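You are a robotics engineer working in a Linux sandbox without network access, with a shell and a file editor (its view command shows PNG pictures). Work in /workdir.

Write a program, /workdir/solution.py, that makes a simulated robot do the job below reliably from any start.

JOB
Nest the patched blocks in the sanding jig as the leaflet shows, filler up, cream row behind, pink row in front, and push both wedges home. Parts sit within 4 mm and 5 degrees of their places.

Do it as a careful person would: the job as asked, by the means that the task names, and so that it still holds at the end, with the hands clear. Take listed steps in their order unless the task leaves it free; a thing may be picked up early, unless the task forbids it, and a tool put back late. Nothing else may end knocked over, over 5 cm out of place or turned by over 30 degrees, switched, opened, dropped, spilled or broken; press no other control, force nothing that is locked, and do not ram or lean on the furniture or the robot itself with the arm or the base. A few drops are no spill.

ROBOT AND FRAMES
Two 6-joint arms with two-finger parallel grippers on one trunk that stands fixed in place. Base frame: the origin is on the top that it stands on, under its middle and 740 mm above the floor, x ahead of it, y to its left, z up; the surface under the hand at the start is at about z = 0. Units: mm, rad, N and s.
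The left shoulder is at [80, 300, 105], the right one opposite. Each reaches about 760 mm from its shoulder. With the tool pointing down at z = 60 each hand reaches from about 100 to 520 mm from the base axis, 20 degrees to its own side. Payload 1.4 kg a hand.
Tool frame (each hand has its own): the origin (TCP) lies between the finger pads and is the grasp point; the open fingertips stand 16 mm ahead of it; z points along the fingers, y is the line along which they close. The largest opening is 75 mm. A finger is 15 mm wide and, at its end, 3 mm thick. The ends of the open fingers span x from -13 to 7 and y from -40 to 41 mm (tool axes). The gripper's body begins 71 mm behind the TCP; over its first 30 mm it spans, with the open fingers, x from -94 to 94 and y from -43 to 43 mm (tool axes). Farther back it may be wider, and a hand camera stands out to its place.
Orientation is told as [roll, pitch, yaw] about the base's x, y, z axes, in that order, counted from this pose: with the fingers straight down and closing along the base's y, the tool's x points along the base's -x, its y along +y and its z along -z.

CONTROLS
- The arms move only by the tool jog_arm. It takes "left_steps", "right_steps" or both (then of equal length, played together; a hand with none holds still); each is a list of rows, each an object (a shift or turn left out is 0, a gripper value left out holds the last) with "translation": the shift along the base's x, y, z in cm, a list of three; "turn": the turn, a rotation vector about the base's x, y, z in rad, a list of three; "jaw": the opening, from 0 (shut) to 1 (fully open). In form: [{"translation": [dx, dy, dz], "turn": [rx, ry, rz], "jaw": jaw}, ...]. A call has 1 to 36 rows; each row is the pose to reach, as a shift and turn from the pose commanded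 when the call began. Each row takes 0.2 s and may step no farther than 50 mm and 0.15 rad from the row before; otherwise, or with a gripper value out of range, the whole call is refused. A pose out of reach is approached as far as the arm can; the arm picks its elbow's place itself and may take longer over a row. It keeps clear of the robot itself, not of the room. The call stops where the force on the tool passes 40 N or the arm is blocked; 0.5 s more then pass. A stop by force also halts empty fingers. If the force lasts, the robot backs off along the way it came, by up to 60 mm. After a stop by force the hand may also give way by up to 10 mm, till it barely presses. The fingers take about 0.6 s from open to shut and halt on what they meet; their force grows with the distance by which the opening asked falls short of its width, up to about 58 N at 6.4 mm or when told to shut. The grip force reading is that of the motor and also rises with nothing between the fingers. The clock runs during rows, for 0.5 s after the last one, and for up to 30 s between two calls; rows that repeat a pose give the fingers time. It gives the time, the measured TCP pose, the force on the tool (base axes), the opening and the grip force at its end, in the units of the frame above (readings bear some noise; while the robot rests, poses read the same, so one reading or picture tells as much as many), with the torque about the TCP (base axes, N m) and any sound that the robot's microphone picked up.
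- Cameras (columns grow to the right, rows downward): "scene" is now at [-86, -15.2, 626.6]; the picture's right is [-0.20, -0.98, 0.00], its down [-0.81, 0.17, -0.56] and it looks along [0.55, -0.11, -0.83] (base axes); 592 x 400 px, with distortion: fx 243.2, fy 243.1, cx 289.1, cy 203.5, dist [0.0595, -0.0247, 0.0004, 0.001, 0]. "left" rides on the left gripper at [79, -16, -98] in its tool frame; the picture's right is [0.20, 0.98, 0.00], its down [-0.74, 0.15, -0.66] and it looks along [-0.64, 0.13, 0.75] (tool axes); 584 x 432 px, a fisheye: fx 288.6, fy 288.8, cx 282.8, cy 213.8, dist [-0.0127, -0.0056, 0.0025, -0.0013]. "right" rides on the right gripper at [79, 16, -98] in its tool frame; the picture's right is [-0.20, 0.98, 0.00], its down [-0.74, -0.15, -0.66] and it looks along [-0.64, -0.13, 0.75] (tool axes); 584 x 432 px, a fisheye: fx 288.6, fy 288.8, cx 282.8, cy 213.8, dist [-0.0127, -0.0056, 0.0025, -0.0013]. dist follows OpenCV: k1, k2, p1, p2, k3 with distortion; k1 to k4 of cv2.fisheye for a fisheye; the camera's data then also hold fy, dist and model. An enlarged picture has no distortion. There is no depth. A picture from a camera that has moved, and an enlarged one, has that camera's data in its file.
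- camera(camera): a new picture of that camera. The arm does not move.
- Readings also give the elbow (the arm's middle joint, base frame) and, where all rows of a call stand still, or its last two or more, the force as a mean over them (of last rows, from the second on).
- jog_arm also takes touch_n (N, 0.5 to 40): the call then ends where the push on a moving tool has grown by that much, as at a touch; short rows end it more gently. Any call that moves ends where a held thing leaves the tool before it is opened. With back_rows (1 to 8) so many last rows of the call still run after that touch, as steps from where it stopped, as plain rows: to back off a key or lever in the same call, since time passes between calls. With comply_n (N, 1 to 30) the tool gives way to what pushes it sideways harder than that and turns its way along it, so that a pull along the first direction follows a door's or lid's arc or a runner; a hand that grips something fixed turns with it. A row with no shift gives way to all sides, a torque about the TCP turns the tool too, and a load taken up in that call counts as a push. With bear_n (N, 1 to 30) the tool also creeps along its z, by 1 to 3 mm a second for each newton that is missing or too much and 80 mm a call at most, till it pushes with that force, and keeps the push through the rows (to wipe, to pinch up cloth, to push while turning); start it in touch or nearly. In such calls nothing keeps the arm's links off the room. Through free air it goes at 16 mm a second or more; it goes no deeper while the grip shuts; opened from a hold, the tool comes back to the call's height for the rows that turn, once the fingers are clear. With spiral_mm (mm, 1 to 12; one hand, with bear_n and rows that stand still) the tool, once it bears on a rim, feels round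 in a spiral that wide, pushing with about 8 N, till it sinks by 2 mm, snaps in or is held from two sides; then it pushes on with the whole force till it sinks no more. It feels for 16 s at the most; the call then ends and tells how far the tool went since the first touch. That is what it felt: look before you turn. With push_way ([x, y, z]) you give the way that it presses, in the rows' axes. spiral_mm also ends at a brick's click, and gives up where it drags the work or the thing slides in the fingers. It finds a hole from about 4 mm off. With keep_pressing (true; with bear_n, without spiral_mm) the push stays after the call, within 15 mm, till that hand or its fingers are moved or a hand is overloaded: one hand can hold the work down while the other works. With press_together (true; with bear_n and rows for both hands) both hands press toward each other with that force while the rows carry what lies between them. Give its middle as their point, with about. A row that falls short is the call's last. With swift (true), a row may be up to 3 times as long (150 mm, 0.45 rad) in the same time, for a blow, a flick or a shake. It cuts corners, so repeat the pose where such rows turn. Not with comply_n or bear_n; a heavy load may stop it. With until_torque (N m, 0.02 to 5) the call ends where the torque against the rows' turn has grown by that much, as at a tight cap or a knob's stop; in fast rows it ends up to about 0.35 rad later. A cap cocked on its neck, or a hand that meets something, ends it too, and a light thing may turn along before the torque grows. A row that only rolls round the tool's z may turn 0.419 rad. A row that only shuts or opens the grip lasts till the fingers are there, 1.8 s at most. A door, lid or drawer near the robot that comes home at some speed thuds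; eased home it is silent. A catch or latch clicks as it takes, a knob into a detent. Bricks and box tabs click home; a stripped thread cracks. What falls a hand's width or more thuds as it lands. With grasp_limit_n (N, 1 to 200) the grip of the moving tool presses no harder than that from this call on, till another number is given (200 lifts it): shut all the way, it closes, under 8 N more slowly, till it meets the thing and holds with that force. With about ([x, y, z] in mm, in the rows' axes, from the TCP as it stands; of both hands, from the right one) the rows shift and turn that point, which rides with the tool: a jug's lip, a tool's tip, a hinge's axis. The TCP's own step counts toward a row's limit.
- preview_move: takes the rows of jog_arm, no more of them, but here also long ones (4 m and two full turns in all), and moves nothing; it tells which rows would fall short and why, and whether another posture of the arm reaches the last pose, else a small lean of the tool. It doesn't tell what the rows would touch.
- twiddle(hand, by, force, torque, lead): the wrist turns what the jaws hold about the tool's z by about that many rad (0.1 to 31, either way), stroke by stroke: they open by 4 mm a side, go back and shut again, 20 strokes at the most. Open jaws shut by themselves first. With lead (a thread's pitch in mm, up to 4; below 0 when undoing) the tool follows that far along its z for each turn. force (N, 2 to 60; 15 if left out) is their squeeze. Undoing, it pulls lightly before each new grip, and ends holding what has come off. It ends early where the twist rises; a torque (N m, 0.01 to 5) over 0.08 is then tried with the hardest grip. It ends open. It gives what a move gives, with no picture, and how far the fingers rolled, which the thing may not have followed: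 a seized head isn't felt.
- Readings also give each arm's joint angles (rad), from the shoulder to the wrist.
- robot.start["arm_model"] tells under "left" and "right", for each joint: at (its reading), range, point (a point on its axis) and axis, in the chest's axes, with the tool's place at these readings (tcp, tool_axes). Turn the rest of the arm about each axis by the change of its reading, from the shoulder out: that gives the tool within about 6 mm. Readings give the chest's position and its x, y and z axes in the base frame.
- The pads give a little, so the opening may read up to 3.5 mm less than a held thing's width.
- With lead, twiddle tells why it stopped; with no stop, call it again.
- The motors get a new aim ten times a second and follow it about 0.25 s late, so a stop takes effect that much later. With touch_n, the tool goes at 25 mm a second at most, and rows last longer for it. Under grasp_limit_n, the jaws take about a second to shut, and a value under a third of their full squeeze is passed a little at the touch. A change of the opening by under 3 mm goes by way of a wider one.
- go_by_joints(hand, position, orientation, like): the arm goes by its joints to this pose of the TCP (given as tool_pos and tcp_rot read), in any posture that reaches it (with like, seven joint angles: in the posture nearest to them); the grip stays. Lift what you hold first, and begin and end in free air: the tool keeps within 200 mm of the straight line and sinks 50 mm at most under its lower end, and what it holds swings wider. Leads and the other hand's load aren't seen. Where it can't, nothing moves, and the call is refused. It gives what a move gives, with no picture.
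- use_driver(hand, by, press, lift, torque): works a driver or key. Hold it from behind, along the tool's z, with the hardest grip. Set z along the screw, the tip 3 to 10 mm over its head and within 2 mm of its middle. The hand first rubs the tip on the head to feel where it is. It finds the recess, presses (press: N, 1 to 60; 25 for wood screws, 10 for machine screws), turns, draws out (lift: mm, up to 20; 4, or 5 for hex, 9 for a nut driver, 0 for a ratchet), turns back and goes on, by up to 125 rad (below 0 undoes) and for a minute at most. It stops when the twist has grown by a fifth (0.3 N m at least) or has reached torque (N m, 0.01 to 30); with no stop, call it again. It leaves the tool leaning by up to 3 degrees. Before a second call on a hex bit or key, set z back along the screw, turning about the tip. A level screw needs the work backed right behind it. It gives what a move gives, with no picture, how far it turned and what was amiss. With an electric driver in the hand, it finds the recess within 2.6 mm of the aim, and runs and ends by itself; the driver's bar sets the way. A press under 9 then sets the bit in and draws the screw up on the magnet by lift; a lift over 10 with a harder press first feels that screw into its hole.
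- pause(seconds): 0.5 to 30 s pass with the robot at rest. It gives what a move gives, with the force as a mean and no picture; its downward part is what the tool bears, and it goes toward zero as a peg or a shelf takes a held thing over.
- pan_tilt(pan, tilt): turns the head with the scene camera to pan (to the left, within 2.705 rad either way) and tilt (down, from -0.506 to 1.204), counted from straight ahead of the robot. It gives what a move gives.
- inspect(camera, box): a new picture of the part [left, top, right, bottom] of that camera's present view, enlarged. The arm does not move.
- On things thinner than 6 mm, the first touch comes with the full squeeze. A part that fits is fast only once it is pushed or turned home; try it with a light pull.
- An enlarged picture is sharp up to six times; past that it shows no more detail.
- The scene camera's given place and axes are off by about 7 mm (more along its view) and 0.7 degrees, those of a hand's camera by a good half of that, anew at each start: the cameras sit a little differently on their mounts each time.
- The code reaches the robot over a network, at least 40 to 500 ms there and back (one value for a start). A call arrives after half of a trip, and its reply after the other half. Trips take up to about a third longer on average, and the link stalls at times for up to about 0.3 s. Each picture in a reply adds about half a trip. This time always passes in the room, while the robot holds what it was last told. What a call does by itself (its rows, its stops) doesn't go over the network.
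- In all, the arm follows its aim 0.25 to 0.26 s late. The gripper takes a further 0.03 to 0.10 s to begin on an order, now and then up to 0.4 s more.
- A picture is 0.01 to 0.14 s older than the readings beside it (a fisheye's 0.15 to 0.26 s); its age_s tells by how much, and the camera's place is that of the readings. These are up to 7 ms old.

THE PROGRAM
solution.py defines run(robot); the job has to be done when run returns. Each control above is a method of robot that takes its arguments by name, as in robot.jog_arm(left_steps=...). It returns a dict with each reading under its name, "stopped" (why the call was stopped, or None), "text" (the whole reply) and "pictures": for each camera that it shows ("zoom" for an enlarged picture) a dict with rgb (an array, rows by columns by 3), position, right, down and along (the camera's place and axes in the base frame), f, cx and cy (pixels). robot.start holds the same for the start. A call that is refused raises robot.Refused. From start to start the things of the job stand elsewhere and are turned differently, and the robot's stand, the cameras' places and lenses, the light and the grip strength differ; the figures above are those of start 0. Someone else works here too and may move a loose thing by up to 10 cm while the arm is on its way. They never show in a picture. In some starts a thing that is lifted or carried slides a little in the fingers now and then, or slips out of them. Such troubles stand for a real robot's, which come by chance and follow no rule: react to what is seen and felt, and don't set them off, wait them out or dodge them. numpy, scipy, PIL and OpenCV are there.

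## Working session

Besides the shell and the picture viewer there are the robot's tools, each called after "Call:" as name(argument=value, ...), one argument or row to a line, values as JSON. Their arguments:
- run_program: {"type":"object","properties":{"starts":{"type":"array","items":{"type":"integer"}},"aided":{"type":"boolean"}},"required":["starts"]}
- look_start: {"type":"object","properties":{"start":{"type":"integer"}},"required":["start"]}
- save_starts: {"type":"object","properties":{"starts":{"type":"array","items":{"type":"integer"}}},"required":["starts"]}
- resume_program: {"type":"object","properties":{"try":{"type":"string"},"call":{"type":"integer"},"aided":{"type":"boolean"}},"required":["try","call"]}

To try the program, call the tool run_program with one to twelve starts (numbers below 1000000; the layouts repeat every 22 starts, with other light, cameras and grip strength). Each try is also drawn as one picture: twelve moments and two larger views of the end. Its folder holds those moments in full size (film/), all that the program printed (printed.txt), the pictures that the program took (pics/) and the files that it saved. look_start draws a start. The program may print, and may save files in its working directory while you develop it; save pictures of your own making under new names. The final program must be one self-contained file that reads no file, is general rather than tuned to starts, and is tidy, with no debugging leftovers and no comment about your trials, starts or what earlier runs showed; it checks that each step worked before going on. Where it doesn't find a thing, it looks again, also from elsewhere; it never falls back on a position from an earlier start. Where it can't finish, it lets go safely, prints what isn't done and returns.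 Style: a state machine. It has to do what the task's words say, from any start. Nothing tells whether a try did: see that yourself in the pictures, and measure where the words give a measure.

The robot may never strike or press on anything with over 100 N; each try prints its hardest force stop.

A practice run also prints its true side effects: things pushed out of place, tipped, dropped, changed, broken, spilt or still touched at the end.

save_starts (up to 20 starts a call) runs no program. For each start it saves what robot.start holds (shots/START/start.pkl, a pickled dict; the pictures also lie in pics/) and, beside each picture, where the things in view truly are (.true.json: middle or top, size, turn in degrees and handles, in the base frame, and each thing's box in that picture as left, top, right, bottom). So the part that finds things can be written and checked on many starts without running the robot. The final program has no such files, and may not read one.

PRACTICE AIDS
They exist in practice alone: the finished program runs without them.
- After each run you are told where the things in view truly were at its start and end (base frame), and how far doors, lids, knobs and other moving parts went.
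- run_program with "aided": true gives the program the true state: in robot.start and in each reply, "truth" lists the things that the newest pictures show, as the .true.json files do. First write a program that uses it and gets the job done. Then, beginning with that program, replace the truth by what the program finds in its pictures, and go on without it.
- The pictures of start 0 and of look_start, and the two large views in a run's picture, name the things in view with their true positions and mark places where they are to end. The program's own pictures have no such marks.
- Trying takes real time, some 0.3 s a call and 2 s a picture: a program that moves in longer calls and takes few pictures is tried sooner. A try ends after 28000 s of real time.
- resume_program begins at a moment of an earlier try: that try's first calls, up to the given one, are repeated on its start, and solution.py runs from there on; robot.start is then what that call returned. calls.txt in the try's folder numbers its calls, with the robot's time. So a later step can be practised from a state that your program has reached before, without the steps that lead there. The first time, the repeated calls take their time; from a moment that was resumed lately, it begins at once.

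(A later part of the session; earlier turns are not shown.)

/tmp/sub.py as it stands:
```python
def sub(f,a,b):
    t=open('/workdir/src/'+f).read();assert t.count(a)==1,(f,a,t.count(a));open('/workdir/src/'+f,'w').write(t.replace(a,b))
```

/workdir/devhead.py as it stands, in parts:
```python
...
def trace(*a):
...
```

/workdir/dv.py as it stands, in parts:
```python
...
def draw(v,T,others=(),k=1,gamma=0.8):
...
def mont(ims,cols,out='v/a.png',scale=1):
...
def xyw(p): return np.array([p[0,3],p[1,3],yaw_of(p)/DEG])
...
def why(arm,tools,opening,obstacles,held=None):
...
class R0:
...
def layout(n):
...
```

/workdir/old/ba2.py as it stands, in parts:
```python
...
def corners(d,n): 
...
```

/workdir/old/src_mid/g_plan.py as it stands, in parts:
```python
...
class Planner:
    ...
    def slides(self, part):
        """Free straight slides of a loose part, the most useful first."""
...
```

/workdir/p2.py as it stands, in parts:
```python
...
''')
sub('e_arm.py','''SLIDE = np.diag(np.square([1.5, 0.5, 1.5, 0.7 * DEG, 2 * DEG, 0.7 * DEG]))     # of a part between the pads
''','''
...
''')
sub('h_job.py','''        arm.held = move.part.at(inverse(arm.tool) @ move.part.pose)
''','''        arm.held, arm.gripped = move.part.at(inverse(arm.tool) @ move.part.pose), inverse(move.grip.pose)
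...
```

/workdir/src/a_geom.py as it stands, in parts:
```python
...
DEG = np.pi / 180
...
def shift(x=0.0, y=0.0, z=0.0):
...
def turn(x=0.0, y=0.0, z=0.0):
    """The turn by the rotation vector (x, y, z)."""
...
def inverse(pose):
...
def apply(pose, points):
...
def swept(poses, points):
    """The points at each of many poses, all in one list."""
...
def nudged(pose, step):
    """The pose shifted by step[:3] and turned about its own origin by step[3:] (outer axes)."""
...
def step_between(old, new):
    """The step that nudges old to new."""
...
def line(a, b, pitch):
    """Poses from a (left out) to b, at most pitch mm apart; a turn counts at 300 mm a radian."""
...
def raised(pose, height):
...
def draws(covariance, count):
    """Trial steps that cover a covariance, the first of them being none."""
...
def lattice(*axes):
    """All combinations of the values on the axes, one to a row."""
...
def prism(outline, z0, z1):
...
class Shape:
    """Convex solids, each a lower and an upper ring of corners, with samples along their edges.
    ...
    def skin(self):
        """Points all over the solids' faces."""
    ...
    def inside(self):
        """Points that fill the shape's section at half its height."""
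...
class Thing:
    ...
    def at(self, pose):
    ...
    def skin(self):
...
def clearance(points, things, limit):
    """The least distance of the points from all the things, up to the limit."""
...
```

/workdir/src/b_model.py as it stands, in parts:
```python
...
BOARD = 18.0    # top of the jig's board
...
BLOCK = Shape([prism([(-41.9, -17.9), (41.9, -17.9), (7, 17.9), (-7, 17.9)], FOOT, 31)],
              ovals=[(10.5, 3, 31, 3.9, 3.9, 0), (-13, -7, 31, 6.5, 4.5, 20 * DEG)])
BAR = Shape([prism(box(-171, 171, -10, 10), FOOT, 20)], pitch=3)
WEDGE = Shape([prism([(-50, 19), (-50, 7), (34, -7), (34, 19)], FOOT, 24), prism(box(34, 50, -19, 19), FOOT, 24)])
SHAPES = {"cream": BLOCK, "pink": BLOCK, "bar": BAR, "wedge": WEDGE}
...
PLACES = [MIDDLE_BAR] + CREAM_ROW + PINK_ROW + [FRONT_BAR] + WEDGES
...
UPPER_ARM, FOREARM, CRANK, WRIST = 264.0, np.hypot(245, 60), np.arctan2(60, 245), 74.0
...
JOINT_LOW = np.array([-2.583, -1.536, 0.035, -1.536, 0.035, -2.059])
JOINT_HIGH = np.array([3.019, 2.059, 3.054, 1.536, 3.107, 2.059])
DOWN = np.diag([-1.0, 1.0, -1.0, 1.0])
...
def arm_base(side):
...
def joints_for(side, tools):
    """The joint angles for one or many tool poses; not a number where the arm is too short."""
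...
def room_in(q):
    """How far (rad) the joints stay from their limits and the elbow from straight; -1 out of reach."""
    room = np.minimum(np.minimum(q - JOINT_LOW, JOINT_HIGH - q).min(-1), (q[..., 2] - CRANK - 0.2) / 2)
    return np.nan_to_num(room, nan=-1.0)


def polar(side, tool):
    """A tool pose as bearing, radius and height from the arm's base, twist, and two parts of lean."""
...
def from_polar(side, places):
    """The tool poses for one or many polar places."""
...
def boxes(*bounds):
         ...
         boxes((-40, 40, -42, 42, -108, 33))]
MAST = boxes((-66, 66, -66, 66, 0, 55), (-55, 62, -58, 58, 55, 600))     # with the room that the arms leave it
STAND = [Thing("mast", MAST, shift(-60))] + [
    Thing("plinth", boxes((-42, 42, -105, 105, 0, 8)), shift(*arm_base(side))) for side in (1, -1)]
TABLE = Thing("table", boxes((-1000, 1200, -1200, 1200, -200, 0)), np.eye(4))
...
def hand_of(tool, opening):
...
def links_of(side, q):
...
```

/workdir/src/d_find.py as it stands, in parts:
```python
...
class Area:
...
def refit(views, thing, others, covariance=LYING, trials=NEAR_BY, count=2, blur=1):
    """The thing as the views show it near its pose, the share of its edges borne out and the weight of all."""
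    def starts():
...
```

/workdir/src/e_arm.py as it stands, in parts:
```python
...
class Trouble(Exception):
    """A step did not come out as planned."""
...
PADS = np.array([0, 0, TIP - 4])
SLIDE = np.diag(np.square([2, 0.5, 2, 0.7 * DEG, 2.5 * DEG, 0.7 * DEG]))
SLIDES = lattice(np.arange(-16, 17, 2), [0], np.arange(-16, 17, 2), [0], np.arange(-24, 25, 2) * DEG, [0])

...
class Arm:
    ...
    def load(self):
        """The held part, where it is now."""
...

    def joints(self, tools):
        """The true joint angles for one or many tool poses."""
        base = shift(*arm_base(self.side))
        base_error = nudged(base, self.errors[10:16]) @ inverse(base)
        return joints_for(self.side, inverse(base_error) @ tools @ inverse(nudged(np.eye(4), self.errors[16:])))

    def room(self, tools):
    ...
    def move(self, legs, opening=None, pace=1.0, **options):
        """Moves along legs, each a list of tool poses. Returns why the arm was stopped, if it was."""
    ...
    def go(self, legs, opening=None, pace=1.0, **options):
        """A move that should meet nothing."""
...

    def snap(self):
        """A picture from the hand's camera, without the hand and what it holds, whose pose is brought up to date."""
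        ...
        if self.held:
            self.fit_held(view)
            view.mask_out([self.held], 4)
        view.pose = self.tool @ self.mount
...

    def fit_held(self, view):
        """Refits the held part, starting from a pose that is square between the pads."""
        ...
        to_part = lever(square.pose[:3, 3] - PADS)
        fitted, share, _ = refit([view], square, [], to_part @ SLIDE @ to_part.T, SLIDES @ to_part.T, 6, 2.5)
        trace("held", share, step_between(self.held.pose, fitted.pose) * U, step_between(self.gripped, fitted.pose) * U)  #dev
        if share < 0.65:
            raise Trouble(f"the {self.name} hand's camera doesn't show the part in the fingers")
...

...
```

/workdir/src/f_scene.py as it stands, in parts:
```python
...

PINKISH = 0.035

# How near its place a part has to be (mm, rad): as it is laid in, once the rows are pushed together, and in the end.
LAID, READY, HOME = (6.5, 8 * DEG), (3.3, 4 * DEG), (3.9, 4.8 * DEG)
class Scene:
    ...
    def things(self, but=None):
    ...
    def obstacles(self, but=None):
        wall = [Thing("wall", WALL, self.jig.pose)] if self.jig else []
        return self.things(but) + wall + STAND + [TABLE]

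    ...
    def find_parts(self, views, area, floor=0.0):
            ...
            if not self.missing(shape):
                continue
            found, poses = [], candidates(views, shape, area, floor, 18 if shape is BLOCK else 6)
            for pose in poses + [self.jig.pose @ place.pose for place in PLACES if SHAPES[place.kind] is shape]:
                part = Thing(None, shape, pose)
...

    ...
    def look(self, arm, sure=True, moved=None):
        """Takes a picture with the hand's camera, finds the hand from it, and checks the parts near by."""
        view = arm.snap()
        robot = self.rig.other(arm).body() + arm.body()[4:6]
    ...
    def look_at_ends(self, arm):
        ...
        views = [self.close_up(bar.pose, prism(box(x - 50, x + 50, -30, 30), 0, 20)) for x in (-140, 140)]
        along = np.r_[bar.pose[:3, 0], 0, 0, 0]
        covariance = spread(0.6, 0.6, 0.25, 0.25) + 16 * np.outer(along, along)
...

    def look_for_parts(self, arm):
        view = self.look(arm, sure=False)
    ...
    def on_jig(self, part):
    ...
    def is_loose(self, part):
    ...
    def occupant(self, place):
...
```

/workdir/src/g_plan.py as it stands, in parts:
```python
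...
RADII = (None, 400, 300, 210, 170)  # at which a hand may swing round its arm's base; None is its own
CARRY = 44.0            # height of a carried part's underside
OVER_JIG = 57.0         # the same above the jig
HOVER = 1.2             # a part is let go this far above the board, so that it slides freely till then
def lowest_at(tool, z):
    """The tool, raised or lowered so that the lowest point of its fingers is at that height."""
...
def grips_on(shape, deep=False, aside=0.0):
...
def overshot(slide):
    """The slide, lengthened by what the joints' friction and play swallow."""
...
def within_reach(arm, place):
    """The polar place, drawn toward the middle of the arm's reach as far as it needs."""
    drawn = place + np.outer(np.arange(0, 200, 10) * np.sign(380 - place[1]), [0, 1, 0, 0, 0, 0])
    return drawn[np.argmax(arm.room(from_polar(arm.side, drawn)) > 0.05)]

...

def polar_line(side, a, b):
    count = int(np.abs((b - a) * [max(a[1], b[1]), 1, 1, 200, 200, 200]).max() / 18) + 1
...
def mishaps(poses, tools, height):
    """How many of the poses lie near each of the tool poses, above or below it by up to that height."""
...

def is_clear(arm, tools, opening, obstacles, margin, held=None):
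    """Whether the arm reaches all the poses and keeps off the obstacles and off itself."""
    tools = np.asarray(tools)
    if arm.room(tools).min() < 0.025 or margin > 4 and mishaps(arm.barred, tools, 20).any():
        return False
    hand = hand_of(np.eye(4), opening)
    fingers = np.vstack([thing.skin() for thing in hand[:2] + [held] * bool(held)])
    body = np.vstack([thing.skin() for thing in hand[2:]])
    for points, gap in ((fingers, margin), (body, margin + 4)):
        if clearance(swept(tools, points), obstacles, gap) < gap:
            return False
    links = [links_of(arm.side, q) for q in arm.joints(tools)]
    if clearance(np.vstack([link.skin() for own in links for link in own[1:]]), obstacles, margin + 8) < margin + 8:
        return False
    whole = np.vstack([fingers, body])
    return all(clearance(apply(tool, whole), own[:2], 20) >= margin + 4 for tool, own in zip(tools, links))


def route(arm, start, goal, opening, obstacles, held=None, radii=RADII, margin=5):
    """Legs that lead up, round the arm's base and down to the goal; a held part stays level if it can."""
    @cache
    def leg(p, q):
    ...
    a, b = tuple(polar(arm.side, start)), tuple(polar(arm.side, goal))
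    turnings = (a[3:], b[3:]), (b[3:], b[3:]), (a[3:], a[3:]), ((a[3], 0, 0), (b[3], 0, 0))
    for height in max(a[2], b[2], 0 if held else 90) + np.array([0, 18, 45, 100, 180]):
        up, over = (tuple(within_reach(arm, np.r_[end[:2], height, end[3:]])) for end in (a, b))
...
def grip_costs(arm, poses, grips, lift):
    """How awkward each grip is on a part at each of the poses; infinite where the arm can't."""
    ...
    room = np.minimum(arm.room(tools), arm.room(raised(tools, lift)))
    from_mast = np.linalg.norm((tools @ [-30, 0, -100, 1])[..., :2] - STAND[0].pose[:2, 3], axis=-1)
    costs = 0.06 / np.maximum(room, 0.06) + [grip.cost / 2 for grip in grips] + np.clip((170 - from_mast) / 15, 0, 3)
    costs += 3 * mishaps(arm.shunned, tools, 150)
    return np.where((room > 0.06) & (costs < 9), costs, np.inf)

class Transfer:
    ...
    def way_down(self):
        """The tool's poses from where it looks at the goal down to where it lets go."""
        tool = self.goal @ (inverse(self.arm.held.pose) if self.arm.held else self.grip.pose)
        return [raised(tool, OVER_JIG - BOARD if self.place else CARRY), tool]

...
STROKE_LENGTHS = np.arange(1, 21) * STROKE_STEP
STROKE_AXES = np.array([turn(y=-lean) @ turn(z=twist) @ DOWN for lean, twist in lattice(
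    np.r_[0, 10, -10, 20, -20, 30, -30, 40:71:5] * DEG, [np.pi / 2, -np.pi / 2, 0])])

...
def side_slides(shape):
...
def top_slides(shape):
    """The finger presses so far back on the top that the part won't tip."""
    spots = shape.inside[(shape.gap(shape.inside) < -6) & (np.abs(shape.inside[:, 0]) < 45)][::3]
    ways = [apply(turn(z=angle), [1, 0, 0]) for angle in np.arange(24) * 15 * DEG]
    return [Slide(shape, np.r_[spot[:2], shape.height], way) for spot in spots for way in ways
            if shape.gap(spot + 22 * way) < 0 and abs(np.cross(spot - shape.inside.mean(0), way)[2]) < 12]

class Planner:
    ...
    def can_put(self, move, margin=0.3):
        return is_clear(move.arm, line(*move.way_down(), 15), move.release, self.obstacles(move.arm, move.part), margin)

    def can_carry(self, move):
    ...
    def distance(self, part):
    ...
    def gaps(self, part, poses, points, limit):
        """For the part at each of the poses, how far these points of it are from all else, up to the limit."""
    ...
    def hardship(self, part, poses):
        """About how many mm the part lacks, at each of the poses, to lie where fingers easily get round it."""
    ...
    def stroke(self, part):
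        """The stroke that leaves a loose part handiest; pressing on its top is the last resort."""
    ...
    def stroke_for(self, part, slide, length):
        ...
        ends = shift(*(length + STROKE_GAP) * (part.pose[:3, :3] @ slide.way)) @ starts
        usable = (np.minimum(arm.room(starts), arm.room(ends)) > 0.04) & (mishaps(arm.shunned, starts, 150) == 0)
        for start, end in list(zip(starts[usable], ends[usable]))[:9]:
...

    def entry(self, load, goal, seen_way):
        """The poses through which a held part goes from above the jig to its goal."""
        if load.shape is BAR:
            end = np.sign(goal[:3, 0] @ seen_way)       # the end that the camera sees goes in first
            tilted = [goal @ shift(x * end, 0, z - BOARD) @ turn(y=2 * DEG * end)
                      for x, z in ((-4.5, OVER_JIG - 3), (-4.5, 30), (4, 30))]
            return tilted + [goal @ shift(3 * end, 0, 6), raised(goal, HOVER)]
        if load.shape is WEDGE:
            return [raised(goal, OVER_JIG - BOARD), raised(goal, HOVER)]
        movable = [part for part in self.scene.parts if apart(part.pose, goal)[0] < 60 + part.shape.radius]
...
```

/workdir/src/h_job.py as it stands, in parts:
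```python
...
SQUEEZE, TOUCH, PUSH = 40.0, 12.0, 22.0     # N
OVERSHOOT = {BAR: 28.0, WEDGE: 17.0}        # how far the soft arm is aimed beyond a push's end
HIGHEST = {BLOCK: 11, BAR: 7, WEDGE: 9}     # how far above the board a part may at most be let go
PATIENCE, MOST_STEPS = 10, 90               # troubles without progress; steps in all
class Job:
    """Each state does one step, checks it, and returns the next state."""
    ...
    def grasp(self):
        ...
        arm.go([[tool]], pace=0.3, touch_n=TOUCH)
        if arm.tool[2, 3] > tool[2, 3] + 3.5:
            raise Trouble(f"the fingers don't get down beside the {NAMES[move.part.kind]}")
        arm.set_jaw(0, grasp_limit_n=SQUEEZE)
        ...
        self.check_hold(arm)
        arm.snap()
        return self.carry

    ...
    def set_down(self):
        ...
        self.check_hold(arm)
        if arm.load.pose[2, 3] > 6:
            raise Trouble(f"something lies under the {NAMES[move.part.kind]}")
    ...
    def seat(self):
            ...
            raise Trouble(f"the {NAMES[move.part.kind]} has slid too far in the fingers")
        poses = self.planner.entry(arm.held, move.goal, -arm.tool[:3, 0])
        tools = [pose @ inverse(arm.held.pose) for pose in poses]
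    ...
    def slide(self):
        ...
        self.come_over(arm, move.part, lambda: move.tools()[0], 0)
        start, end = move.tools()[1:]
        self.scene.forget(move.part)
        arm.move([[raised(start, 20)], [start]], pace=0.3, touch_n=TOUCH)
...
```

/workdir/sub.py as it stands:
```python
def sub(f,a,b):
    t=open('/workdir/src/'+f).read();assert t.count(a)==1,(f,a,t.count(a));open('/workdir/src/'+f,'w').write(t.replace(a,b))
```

```bash
cd /workdir && cat > p3.py <<'E'
from sub import sub
sub('e_arm.py','''SLIDE = np.diag(np.square([2, 0.5, 2, 0.7 * DEG, 2.5 * DEG, 0.7 * DEG]))
''','''SLIDE = {shape: np.diag(np.square([mm, 0.5, mm, 0.7 * DEG, 1.2 * mm * DEG, 0.7 * DEG]))
         for shape, mm in ((BLOCK, 5), (WEDGE, 5), (BAR, 1.5))}
''')
sub('e_arm.py','''        fitted, share, _ = refit([view], square, [], to_part @ SLIDE @ to_part.T, SLIDES @ to_part.T, 6, 2.5)
''','''        covariance = to_part @ SLIDE[square.shape] @ to_part.T
        fitted, share, _ = refit([view], square, [], covariance, SLIDES @ to_part.T, 10, 2)
        fitted, share, _ = refit([view], fitted, [], covariance, SLIDES @ to_part.T / 2.5, 5)
''')
sub('e_arm.py','if share < 0.65:','if share < 0.6:')
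E
python3 p3.py; python3 t_heldb.py
```

```text
44 [0.76 0.8  0.84 0.85 0.86 0.9 ]
runs/016_start3 369 pink 0.8364197530864205 [-0.26  0.   -1.25  0.    0.83  0.  ] [-2.62  0.29  2.92  0.34 -1.38 -0.01] [-1] held 0.82 [-2
runs/016_start3 369 pink 0.8364197530864205 [-1.7   0.   -0.14  0.   -1.64  0.  ] [-2.8   0.3   3.12  0.37 -1.48 -0.02] [-1] held 0.82 [-1
s 1 bad 2 lost 0 of 88 0.09470977556818182
runs/016_start3 369 pink 0.8364197530864205 [3.74 0.   3.9  0.   6.2  0.  ] [-4.14  0.57  4.62  0.35 -2.2  -0.11] [-1] held 0.81 [-7
runs/016_start3 369 pink 0.8364197530864205 [-2.26  0.   -2.07  0.   -0.63  0.  ] [-3.6   0.46  4.03  0.4  -1.88 -0.06] [-1] held 0.81 [-1
s 4 bad 2 lost 0 of 88 0.12052382432954546
runs/016_start3 369 pink 0.8364197530864205 [ 8.14  0.   -9.1   0.    1.81  0.  ] [-2.53  0.36  2.85  0.22 -1.3   0.  ] [-1] held 0.81 [-1
lost runs/016_start3 404 pink 0.7643540669856485 [ -9.8    0.   -15.05   0.    10.58   0.  ]
lost runs/016_start4 87 cream 0.9187096774193555 [-3.78  0.   -9.58  0.    1.01  0.  ]
s 7 bad 1 lost 2 of 88 0.14336535187500002
```

```bash
cd /workdir && cat > t_a.py <<'E'
from t_helddump import *
C=pickle.load(open('held.pkl','rb'));ims=[];arm=Job(R0).rig.arms[0]
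for run,k,kind,v,share,pose,ideal in C:
    if (run[-6:],k) in(('start3',369),('start3',404),('start1',95)):
        arm.gripped=ideal;arm.held=Thing(kind,SHAPES[kind],pose);arm.fit_held(v)
        for p in (pose,arm.held.pose): ims.append(draw(v,[Thing(kind,SHAPES[kind],p)],k=3)[150:850,650:1200])
mont([ims[k] for k in (0,2,4,1,3,5)],3)
E
python3 t_a.py
```

```text
[-1] held 0.80 [ 0.2  -0.01 -0.23  0.03  0.12  0.  ] [ 3.99 -0.03  0.99  0.01  0.22 -0.  ]
[-1] held 0.82 [-2.72  0.31  3.02  0.35 -1.43 -0.  ] [ 0.03 -0.04  3.11  0.21  1.83  0.4 ]
[-1] held 0.76 [ 0.44  0.07 -0.52 -0.06  0.22 -0.02] [ 2.65  0.21  1.17 -0.07 -0.06  0.27]
```

View /workdir/v/a.png

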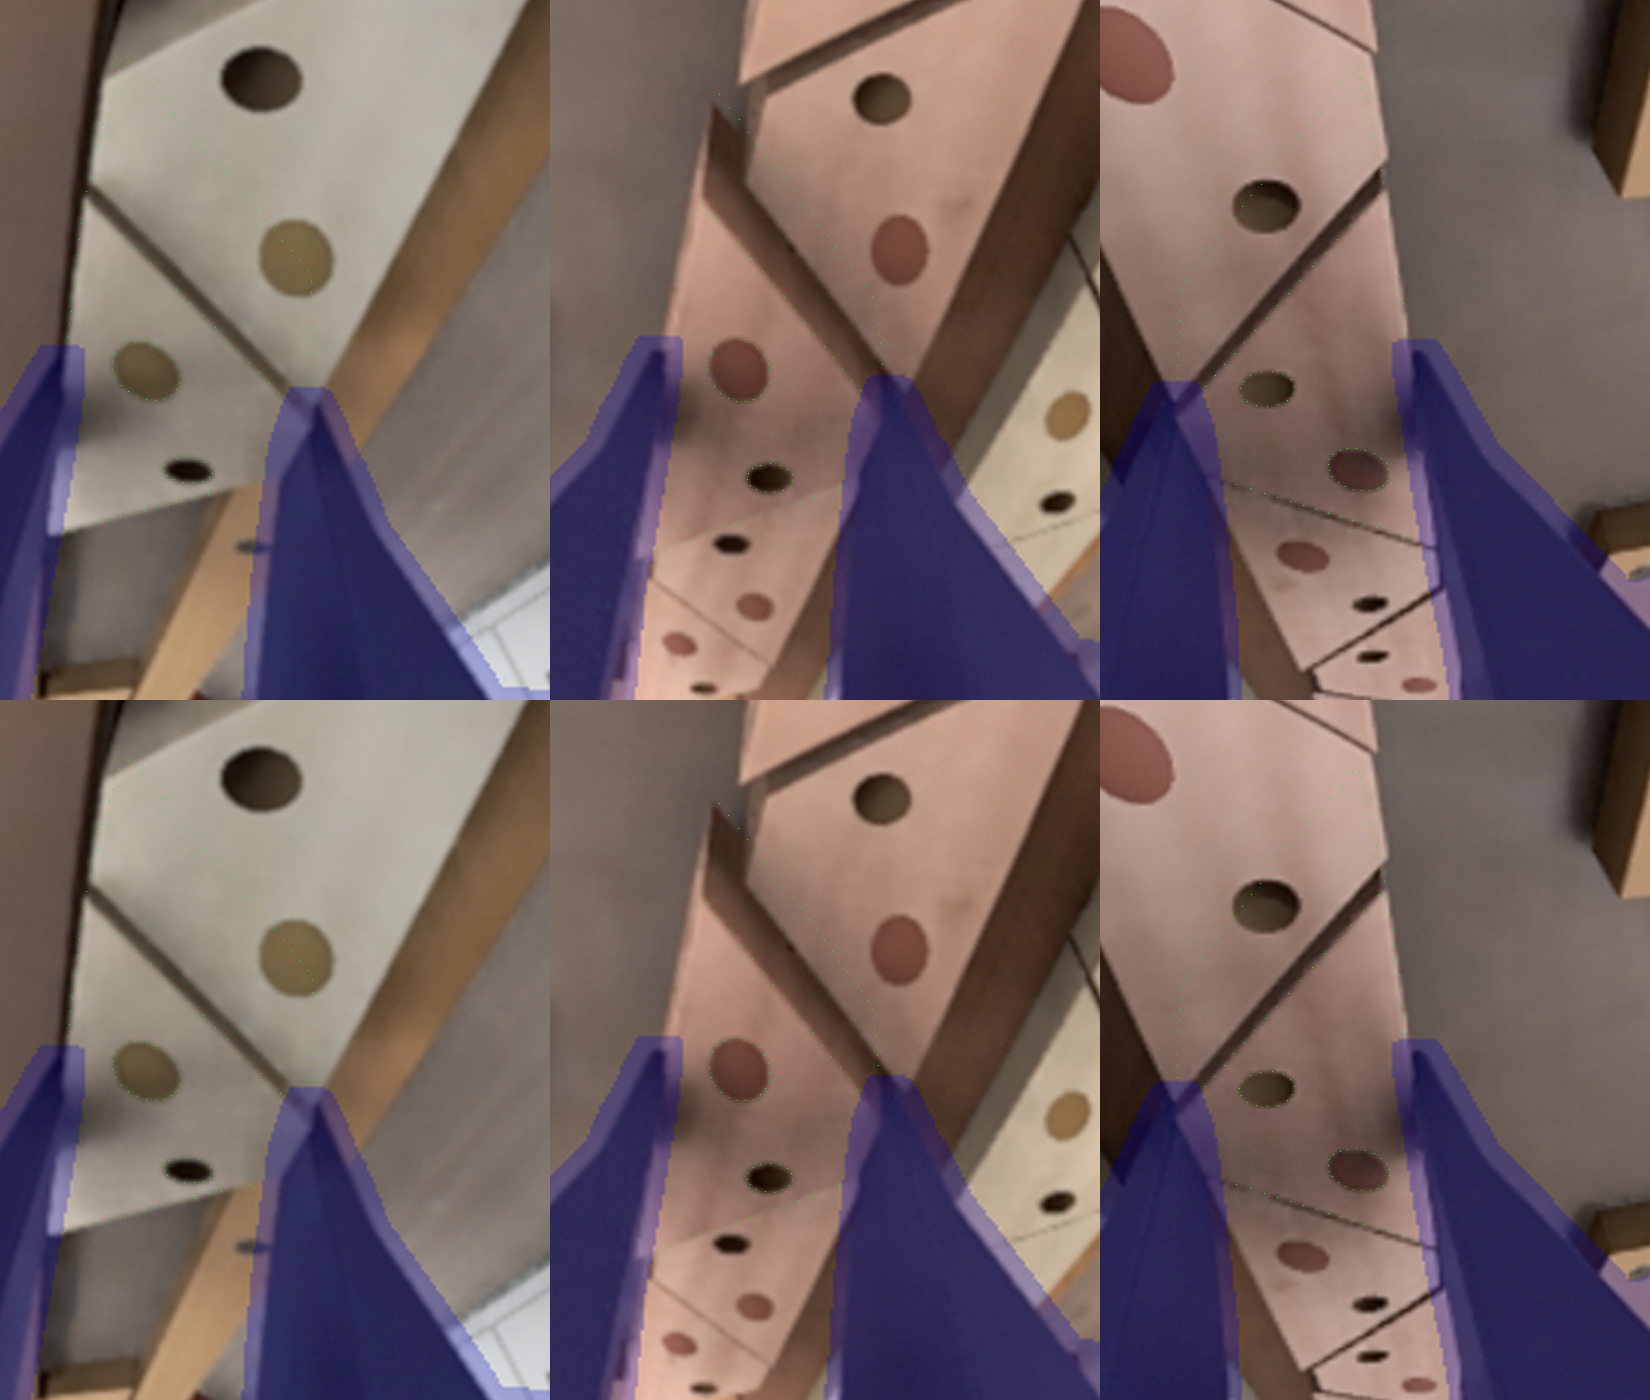

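```bash
cd /workdir && cat > p4.py <<'E'
from sub import sub
# --- held part with occluders
sub('e_arm.py','    def snap(self):','    def snap(self, things):')
sub('e_arm.py','''            self.fit_held(view)
''','''            self.fit_held(view, [thing.at(inverse(self.tool) @ thing.pose) for thing in things])
''')
sub('e_arm.py','def fit_held(self, view):','def fit_held(self, view, others):')
sub('e_arm.py','square, [], covariance','square, others, covariance')
sub('e_arm.py','fitted, [], covariance','fitted, others, covariance')
sub('f_scene.py','view = arm.snap()','view = arm.snap(self.things())')
sub('h_job.py','        arm.snap()\n','        arm.snap(self.scene.things())\n')
# --- bar ends
s=open('src/f_scene.py').read();a=s.index('        along = np.r_[bar.pose[:3, 0], 0, 0, 0]');b=s.index('    def look_for_parts')
s=s[:a]+'''        axes = np.kron(np.eye(2), bar.pose[:3, :3])
        covariance = axes @ HELD_BAR @ axes.T
        fitted, share, shown = refit(views, bar, self.things(), covariance, draws(4 * covariance, 8000), 4)
        trace("ends", share, shown, step_between(self.on_jig(bar), self.on_jig(fitted)) * U)  #dev
        if share > 0.7 and shown > 20:
            arm.held.pose = inverse(arm.tool) @ fitted.pose
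        elif shown > 60:
            raise Trouble("the head's camera doesn't show the bar in the fingers")

'''+s[b:]
open('src/f_scene.py','w').write(s)
sub('f_scene.py','''PINKISH = 0.035
''','''PINKISH = 0.035
HELD_BAR = np.diag(np.square([3, 0.6, 2, 0.3 * DEG, 2 * DEG, 0.25 * DEG]))     # the doubt in its pose, in its own axes
''')
# --- the robot's own body
sub('b_model.py','''MAST = boxes((-66, 66, -66, 66, 0, 55), (-55, 62, -58, 58, 55, 600))     # with the room that the arms leave it
''','''MAST = Shape([prism([(88 * np.cos(a), 88 * np.sin(a)) for a in np.arange(12) * 30 * DEG], 0, 600)], pitch=50)
''')
sub('e_arm.py','''    def joints(self, tools):
        """The true joint angles for one or many tool poses."""
        base = shift(*arm_base(self.side))
        base_error = nudged(base, self.errors[10:16]) @ inverse(base)
        return joints_for(self.side, inverse(base_error) @ tools @ inverse(nudged(np.eye(4), self.errors[16:])))
''','''    def on_stand(self, tools):
        """One or many tool poses in the frame of the robot's stand, which differs a little from the scene's."""
        base = shift(*arm_base(self.side))
        return base @ inverse(nudged(base, self.errors[10:16])) @ tools @ inverse(nudged(np.eye(4), self.errors[16:]))

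    def joints(self, tools):
        return joints_for(self.side, self.on_stand(tools))
''')
sub('f_scene.py','return self.things(but) + wall + STAND + [TABLE]','return self.things(but) + wall + [TABLE]')
s=open('src/g_plan.py').read();a=s.index('def is_clear(');b=s.index('def route(')
s=s[:a]+'''def is_clear(arm, tools, opening, obstacles, margin, held=None):
    """Whether the arm reaches all the poses and keeps off the obstacles and off the robot itself."""
    tools = np.asarray(tools)
    if arm.room(tools).min() < min(0.025, 0.025 + margin / 100) or margin > 0 and mishaps(arm.barred, tools, 20).any():
        return False
    hand = hand_of(np.eye(4), opening)
    fingers = np.vstack([thing.skin() for thing in hand[:2] + [held] * bool(held)])
    body = np.vstack([thing.skin() for thing in hand[2:]])
    for points, gap in ((fingers, margin), (body, margin + 4)):
        if clearance(swept(tools, points), obstacles, gap) < gap:
            return False
    links, gap = [links_of(arm.side, q) for q in arm.joints(tools)], margin + 8
    if clearance(np.vstack([link.skin() for own in links for link in own[1:]]), obstacles + STAND, gap) < gap:
        return False
    whole = np.vstack([fingers, body])
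    return all(clearance(apply(tool, whole), STAND, 30) >= margin + 5 and
               clearance(apply(tool, whole), own[:2], 30) >= margin + 13
               for tool, own in zip(arm.on_stand(tools), links))


'''+s[b:]
open('src/g_plan.py','w').write(s)
sub('g_plan.py','''    from_mast = np.linalg.norm((tools @ [-30, 0, -100, 1])[..., :2] - STAND[0].pose[:2, 3], axis=-1)
    costs = 0.06 / np.maximum(room, 0.06) + [grip.cost / 2 for grip in grips] + np.clip((170 - from_mast) / 15, 0, 3)
    costs += 3 * mishaps(arm.shunned, tools, 150)
''','''    costs = 0.06 / np.maximum(room, 0.06) + [grip.cost / 2 for grip in grips]
    costs += 3 * mishaps(arm.shunned, tools, 150) + 9 * mishaps(arm.barred, tools, 60)
''')
sub('g_plan.py','''    """The polar place, drawn toward the middle of the arm's reach as far as it needs."""
    drawn = place + np.outer(np.arange(0, 200, 10) * np.sign(380 - place[1]), [0, 1, 0, 0, 0, 0])
''','''    """The polar place, drawn toward the middle of the arm's reach and leant outward as far as it needs."""
    drawn = place + EASINGS @ [[0, np.sign(380 - place[1]), 0, 0, 0, 0], [0, 0, 0, 0, np.sin(place[3]), np.cos(place[3])]]
''')
sub('g_plan.py','''CARRY = 44.0 ''','''EASINGS = np.array(sorted(lattice(np.arange(0, 200, 10), np.arange(7) * -0.07), key=lambda way: way @ [1, -400]))
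CARRY = 44.0 ''')
sub('g_plan.py','''    turnings = (a[3:], b[3:]), (b[3:], b[3:]), (a[3:], a[3:]), ((a[3], 0, 0), (b[3], 0, 0))
''','')
sub('g_plan.py','''            continue
        for (early, late), radius in product(turnings, radii):''','''            continue
        turnings = (up[3:], over[3:]), (over[3:], over[3:]), (up[3:], up[3:]), ((a[3], 0, 0), (b[3], 0, 0))
        for (early, late), radius in product(turnings, radii):''')
# --- placed parts count as in their places when the fingers come down
sub('g_plan.py','''        return is_clear(move.arm, line(*move.way_down(), 15), move.release, self.obstacles(move.arm, move.part), margin)
''','''        """Whether the fingers get down at the goal; they push a part that is a little off back into its place."""
        homes = {self.scene.occupant(place): self.scene.jig.pose @ place.pose for place in PLACES}
        obstacles = [thing.at(homes.get(thing, thing.pose)) for thing in self.obstacles(move.arm, move.part)]
        return is_clear(move.arm, line(*move.way_down(), 15), move.release, obstacles, margin)
''')
# --- setting down a part that has slid deep into the fingers
sub('g_plan.py','''        return [raised(tool, OVER_JIG - BOARD if self.place else CARRY), tool]''',
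'''        if not self.place:
            tool = max(tool, lowest_at(tool, 3), key=lambda pose: pose[2, 3])
        return [raised(tool, OVER_JIG - BOARD if self.place else CARRY), tool]''')
sub('h_job.py','if arm.load.pose[2, 3] > 6:','if arm.tool[2, 3] > tool[2, 3] + 6:')
# --- the middle bar goes in at the middle of its slot
sub('g_plan.py','''    def entry(self, load, goal, seen_way):
        """The poses through which a held part goes from above the jig to its goal."""
        if load.shape is BAR:
            end = np.sign(goal[:3, 0] @ seen_way)       # the end that the camera sees goes in first
            tilted = [goal @ shift(x * end, 0, z - BOARD) @ turn(y=2 * DEG * end)
                      for x, z in ((-4.5, OVER_JIG - 3), (-4.5, 30), (4, 30))]
            return tilted + [goal @ shift(3 * end, 0, 6), raised(goal, HOVER)]
        if load.shape is WEDGE:
''','''    def entry(self, move):
        """The poses through which a held part goes from above the jig to its goal."""
        goal, place = move.goal, move.place
        if place.kind == "bar":
            end = -np.sign(goal[:3, 0] @ move.arm.tool[:3, 0])      # the end that the camera sees goes in first
            aside = np.zeros(3) if place.push else (self.scene.jig.pose @ place.pose - goal)[:3, 3]
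            marks = ((-4.5, OVER_JIG - 3, 2), (-4.5, 30, 2), (4, 30, 2), (3, BOARD + 6, 0), (0, BOARD + HOVER, 0))
            poses = [shift(*aside) @ goal @ shift(x * end, 0, z - BOARD) @ turn(y=tilt * DEG * end) for x, z, tilt in marks]
            return poses + [shift(*overshot(-aside)) @ poses[-1]]
        if place.kind == "wedge":
''')
sub('h_job.py','self.planner.entry(arm.held, move.goal, -arm.tool[:3, 0])','self.planner.entry(move)')
sub('h_job.py','HIGHEST = {BLOCK: 11, BAR: 7, WEDGE: 9} ','HIGHEST = {BLOCK: 11, BAR: 5, WEDGE: 9} ')
# --- grasp: one more step down against the joints' friction
sub('h_job.py','''        if arm.tool[2, 3] > tool[2, 3] + 3.5:
''','''        if arm.tool[2, 3] > tool[2, 3] + 1.8:
            arm.go([[raised(tool, tool[2, 3] - arm.tool[2, 3])]], pace=0.3, touch_n=TOUCH)
        if arm.tool[2, 3] > tool[2, 3] + 3.5:
''')
E
python3 p4.py && grep -n "STAND" src/*.py | cut -c1-150 && cat t_plan.py
```

```text
src/b_model.py:162:STAND = [Thing("mast", MAST, shift(-60))] + [
src/g_plan.py:92:    if clearance(np.vstack([link.skin() for own in links for link in own[1:]]), obstacles + STAND, gap) < gap:
src/g_plan.py:95:    return all(clearance(apply(tool, whole), STAND, 30) >= margin + 5 and
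src/g_plan.py:314:        for thing in self.scene.things(but=part) + STAND + list(keep_free):
src/g_plan.py:316:            free[near] &= thing.gap(points[near]) > (45 if thing in STAND else 30)
src/g_plan.py:383:        for thing in self.scene.things(but=part) + STAND:
src/z_probe.py:14:        if len(out)<450 and not 0<clearance(P,STAND[:1],200)<130: continue
"""dry planning on stored layouts"""
from dv import *
for n in sys.argv[1:]:
    job=layout(n);sc=job.scene;devhead._ECHO.clear()
    out=[];t0=time.time();cur={a:parked_tool(a.side) for a in job.rig.arms};worst=0
    for it in range(60):
        t1=time.time();job.place=(job.places_left()+[None])[0]
        try: s=job.choose()
        except Trouble as e:
            p=[p for p in sc.spare() if p.kind==job.place.kind];out.append('!!%s%s'%(job.place.kind,[xyw(sc.on_jig(q)).round().tolist() for q in p]))
            if not p: break
            p[0].pose=sc.jig.pose@job.place.pose;continue
        worst=max(worst,time.time()-t1)
        if s==job.review:break
        m=job.move;a=m.arm
        if s==job.push:
            out.append('push'+a.name[0]);m.part.pose=sc.jig.pose@job.place.pose;job.pushed.add(job.place);continue
        if s==job.slide:
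            T=m.tools();d=T[2][:3,3]-T[1][:3,3];R=lambda p:np.linalg.norm(p[:3,3]-arm_base(a.side))
            out.append('SLIDE%s(%d>%d,turn%d,len%d,lean%d,z%d)'%(m.part.kind[0],R(m.part.pose),R(m.expected),step_between(m.part.pose,m.expected)[5]/DEG,np.linalg.norm(d),np.degrees(np.arccos(-T[1][2,2])),apply(T[1],FINGERS[1].corners)[:,2].min()));m.part.pose=m.expected;continue
        ok=route(a,cur[a],m.way_in()[0],max(50,m.opening),job.planner.obstacles(a))
        cur={b:parked_tool(b.side) for b in job.rig.arms};cur[a]=above(a,m.goal@m.grip.pose,38)
        out.append(('' if m.place else 'S')+m.part.kind[0]+a.name[0].upper()+str(int(round(np.degrees(polar(a.side,m.goal@m.grip.pose)[5]))))+('' if ok else '!!route')+('' if m.opening>m.grip.width+12 else '~%d'%(m.opening-m.grip.width)))
        m.part.pose=m.goal if not m.place or m.place.push else sc.jig.pose@m.place.pose
    print(n,round(time.time()-t0),round(worst),' '.join(out),flush=True)
```

```bash
cd /workdir && cat > t_a.py <<'E'
from t_state import *
for k in (30,330,736):
    job=restore(f'016_start16_{k}');sc=job.scene;pl=job.planner
    print(k,[(p.kind,xyw(sc.on_jig(p)).round().tolist(),round(pl.distance(p))) for p in sc.parts if sc.is_loose(p) and pl.distance(p)>560],len(sc.parts))
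print(xyw(inverse(sc.jig.pose)@sc.leaflet.pose),apply(inverse(sc.jig.pose),[arm_base(1),arm_base(-1)]),job.rig.arms[0].errors[10:16]*U)
E
python3 t_a.py; (python3 t_plan.py 16 & python3 t_plan.py 15 19; wait)
```

```text
30 [('wedge', [53.0, 235.0, -64.0], 681), ('cream', [-61.0, 291.0, 106.0], 630), ('pink', [7.0, 427.0, -166.0], 776), ('cream', [-132.0, 441.0, -104.0], 706), ('pink', [-249.0, 404.0, 116.0], 618)] 16
330 [('pink', [7.0, 427.0, -166.0], 776)] 16
736 [('pink', [7.0, 427.0, -166.0], 776)] 16
[171.45  62.33   1.16] [[-501.6  -159.96   -0.  ]
 [ -74.57 -581.43   -0.  ]] [-5.41  0.47 -1.65 -0.08 -0.79 -0.39]
15 100 9 SpL-45 SLIDEp(583>493,turn64,len104,lean29,z15) SLIDEc(595>554,turn-24,len55,lean30,z14) SpL10 SLIDEc(673>587,turn22,len95,lean50,z26) ScL-40 ScL-30 SLIDEw(703>717,turn-36,len55,lean45,z18) SLIDEw(717>622,turn5,len100,lean45,z18) SLIDEw(622>557,turn10,len105,lean30,z18) SwL-25 SLIDEp(724>668,turn-23,len65,lean70,z26) SLIDEp(668>587,turn-44,len94,lean50,z22) ScL-10 SpL-35 bL5 cL25 cL20 cR-10 cR-20 cL-35 cL-35 pR-10 pL0 pL-25 pL-25 pL10 !!pink[[-220.0, -421.0, -67.0]] bL0~5 pushl wL-10 pushl SwR0 wR-5 pushl
16 122 6 ScL-15 SLIDEp(618>527,turn64,len105,lean40,z15) SpL-30 SLIDEc(629>579,turn-32,len65,lean40,z15) ScL-35 SLIDEw(680>652,turn30,len104,lean40,z18) SLIDEw(652>617,turn35,len104,lean40,z19) SLIDEw(617>612,turn42,len90,lean29,z15) SpL-10 SpL15 SLIDEc(705>632,turn-34,len85,lean60,z25) SLIDEc(632>580,turn-20,len69,lean40,z14) SLIDEc(580>496,turn-40,len94,lean30,z14) ScL10 SLIDEp(775>774,turn11,len14,lean70,z25) SLIDEp(774>773,turn19,len20,lean70,z25) SLIDEp(773>679,turn0,len104,lean70,z26) SLIDEp(679>588,turn29,len104,lean50,z25) SpL-35 bL10 cL35 cL25 cR-10 cR-20 ScL-5 cL25 !!cream[[-238.0, -434.0, 89.0]] pL0 pR-20 pL-30 pL-25 pL10 pL10 bL-5 pushl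 wR-30 pushl SLIDEw(565>500,turn0,len70,lean29,z19) SwR-20 wR-5 pushl
19 70 6 SpR-10 SpR-40 ScR-20 SLIDEp(627>583,turn11,len69,lean40,z14) SpR-35 SLIDEw(673>611,turn42,len89,lean50,z18) SLIDEw(611>542,turn-19,len104,lean40,z14) SwR-35 SLIDEc(718>677,turn44,len69,lean65,z26) ScR-5 SLIDEc(677>586,turn-31,len105,lean50,z26) ScR-35 bR10 cL-10 ScL0 cL-15 ScR0 cR35 cR30 ScR-10 cR30 ScR0 cL-25 pR10 pR10 pR0 pL-15 pR0 SpL40 pR5 bR0 pushr wL-35 pushr wR-15 pushr
```

```bash
cd /workdir && cat > t_a.py <<'E'
from t_state import *
job=restore('016_start16_330');sc=job.scene;pl=job.planner;arm=job.rig.arms[0]
print(arm.errors[:6],arm.errors[6:10],arm.errors[10:]*np.r_[U,U])
part=max(sc.parts,key=pl.distance);R=lambda p:np.linalg.norm((p-arm_base(1))[...,:2],axis=-1)
print('corners',R(apply(part.pose,BLOCK.corners[:4])))
for name,slides in(('side',side_slides(BLOCK)),('top',top_slides(BLOCK))):
    poses=part.pose@np.array([s.poses for s in slides]);gains=pl.hardship(part,part.pose)-pl.hardship(part,poses)-0.05*STROKE_LENGTHS
    least=pl.gaps(part,part.pose,BLOCK.foot,10)-1
    gains[np.maximum.accumulate(pl.gaps(part,poses,BLOCK.foot,10)<least,axis=1)]=0
    out=[]
    for k,s in enumerate(slides):
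        if gains[k].max()<6: continue
        st=s.starts(part.pose,polar(1,part.pose@DOWN)[0]);rm=arm.room(st)
        out.append((R(apply(part.pose,s.contact)),gains[k].max(),rm.max(),k))
    out.sort();print(name,len(out));print(np.array(out[:6]))
    s=slides[out[0][3]];st=s.starts(part.pose,polar(1,part.pose@DOWN)[0]);j=arm.room(st).argmax();print(polar(1,st[j]),why(arm,[st[j]],0,pl.obstacles(arm,part)))
for lean in (60,65,70,75):
  for tw in (np.pi/2,-np.pi/2):
    ax=turn(z=0.07)@turn(y=-lean*DEG)@turn(z=tw)@DOWN;t=lowest_at(ax,27);tip=apply(t,[0,0,16])
    rs=np.arange(700,800);T=np.array([shift(*(arm_base(1)+r*np.array([np.cos(.07),np.sin(.07),0])-tip)[:2])@t for r in rs]);rm=arm.room(T)
    print(lean,tw,rs[rm>0.04].max(),rs[rm>-0.06].max(),why(arm,T[:1],0,[TABLE]))
E
python3 t_a.py
```

```text
[ 0.    0.   -0.   -0.04  0.02  0.01] [-0.   -0.   -0.01 -0.02] [-5.55  0.61 -2.09 -0.09 -0.78 -0.41 -0.02 -0.15 -1.67 -0.17  0.1  -0.12]
corners [820.69 753.22 760.11 771.69]
side 59
[[758.22  15.79  -1.   100.  ]
 [758.6    6.6    0.13 147.  ]
 [762.23  16.77  -1.    93.  ]
 [762.23  26.02  -1.    94.  ]
 [766.26  10.47  -1.    85.  ]
 [766.26  24.22  -1.    86.  ]]
[  0.12 764.65  31.     1.51   0.     0.  ] ['room -1.00']
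top 130
[[763.48  26.91  -0.03 267.  ]
 [764.12  26.91  -0.06 261.  ]
 [768.31   8.44  -1.   239.  ]
 [768.31  26.91  -1.   246.  ]
 [768.31  56.71  -1.   247.  ]
 [769.46   8.44  -1.   248.  ]]
[  0.08 751.16  32.38  -1.59   1.22  -0.  ] ['room -0.03', 'palm-table 5.9', 'self 20.0']
60 1.5707963267948966 740 745 ['room 0.32', 'self 20.0']
60 -1.5707963267948966 740 744 ['room 0.32', 'self 20.0']
65 1.5707963267948966 752 757 ['room 0.38', 'self 20.0']
65 -1.5707963267948966 752 756 ['room 0.37', 'palm-table 13.7', 'self 20.0']
70 1.5707963267948966 762 766 ['room 0.41', 'palm-table 12.9', 'self 20.0']
70 -1.5707963267948966 761 766 ['room 0.41', 'palm-table 5.9', 'self 20.0']
75 1.5707963267948966 768 773 ['room 0.44', 'palm-table 10.5', 'self 20.0']
75 -1.5707963267948966 768 772 ['room 0.44', 'palm-table -1.7', 'camera-table 7.9', 'self 20.0']
```

```bash
cd /workdir && cat > p5.py <<'E'
from sub import sub
sub('b_model.py','''    room = np.minimum(np.minimum(q - JOINT_LOW, JOINT_HIGH - q).min(-1), (q[..., 2] - CRANK - 0.2) / 2)
''','''    bend = q[..., 2] - CRANK
    room = np.minimum(np.minimum(q - JOINT_LOW, JOINT_HIGH - q).min(-1), np.maximum(bend / 2 - 0.1, bend / 6))
''')
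sub('g_plan.py','40:71:5]','40:76:5]')
sub('g_plan.py','arm.room(ends)) > 0.04)','arm.room(ends)) > 0.026)')
sub('g_plan.py','''    spots = shape.inside[(shape.gap(shape.inside) < -6) & (np.abs(shape.inside[:, 0]) < 45)][::3]
''','''    spots = shape.inside[(shape.gap(shape.inside) < -5) & (np.abs(shape.inside[:, 0]) < 45)][::3]
''')
sub('g_plan.py','''            if shape.gap(spot + 22 * way) < 0 and abs(np.cross(spot - shape.inside.mean(0), way)[2]) < 12]''',
'''            if shape.gap(spot + 20 * way) < 0 and abs(np.cross(spot - shape.inside.mean(0), way)[2]) < 18]''')
sub('g_plan.py','''def polar_line(side, a, b):''','''def drawn_in(arm, tool):
    """The tool, shifted toward the arm's base by the few mm that it may be out of reach."""
    tools = from_polar(arm.side, polar(arm.side, tool) - np.outer(np.arange(10), [0, 1, 0, 0, 0, 0]))
    return tools[np.argmax(arm.room(tools) > 0.015)]


def polar_line(side, a, b):''')
sub('h_job.py','''        start, end = move.tools()[1:]
''','''        start, end = (drawn_in(arm, tool) for tool in move.tools()[1:])
''')
E
python3 p5.py; cat > t_a.py <<'E'
from t_state import *
job=restore('016_start16_330');sc=job.scene;pl=job.planner;arm=job.rig.arms[0]
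part=max(sc.parts,key=pl.distance);m=pl.stroke(part);print([polar(1,t) for t in m.tools()],xyw(m.expected)-xyw(part.pose))
for n,xy in((16,(-238,-434)),(15,(-220,-421))):
  job=layout(n);sc=job.scene;pl=job.planner
  part=min(sc.parts,key=lambda p:np.linalg.norm(sc.on_jig(p)[:2,3]-xy));print(xyw(part.pose),pl.hardship(part,part.pose))
  for arm in job.rig.arms:
    G=grips_on(BLOCK,True);c=grip_costs(arm,part.pose,G,22)
    for k in np.argsort(c)[:30:4]:
        if c[k]<9:
            t=part.pose@G[k].pose;print(arm.name,polar(arm.side,t),why(arm,[t],50,pl.obstacles(arm,part)+STAND))
E
python3 t_a.py
```

```text
/workdir/src/g_plan.py:207: RuntimeWarning: Mean of empty slice.
  front = np.average(low, 0, np.exp((low - low.mean(0)) @ inward / 1.5))
numpy/_core/_methods.py:136: RuntimeWarning: invalid value encountered in divide
  ret = um.true_divide(
Traceback (most recent call last):
  File "/workdir/t_a.py", line 3, in <module>
    part=max(sc.parts,key=pl.distance);m=pl.stroke(part);print([polar(1,t) for t in m.tools()],xyw(m.expected)-xyw(part.pose))
                                         ~~~~~~~~~^^^^^^
  File "/workdir/src/g_plan.py", line 445, in stroke
    if stroke := self.stroke_for(part, slides[k], STROKE_LENGTHS[gains[k].argmax()]):
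                 ~~~~~~~~~~~~~~~^^^^^^^^^^^^^^^^^^^^^^^^^^^^^^^^^^^^^^^^^^^^^^^^^^^^
  File "/workdir/src/g_plan.py", line 452, in stroke_for
    starts = slide.starts(part.pose, polar(arm.side, part.pose @ DOWN)[0])
  File "/workdir/src/g_plan.py", line 207, in starts
    front = np.average(low, 0, np.exp((low - low.mean(0)) @ inward / 1.5))
ZeroDivisionError: Weights sum to zero, can't be normalized
```

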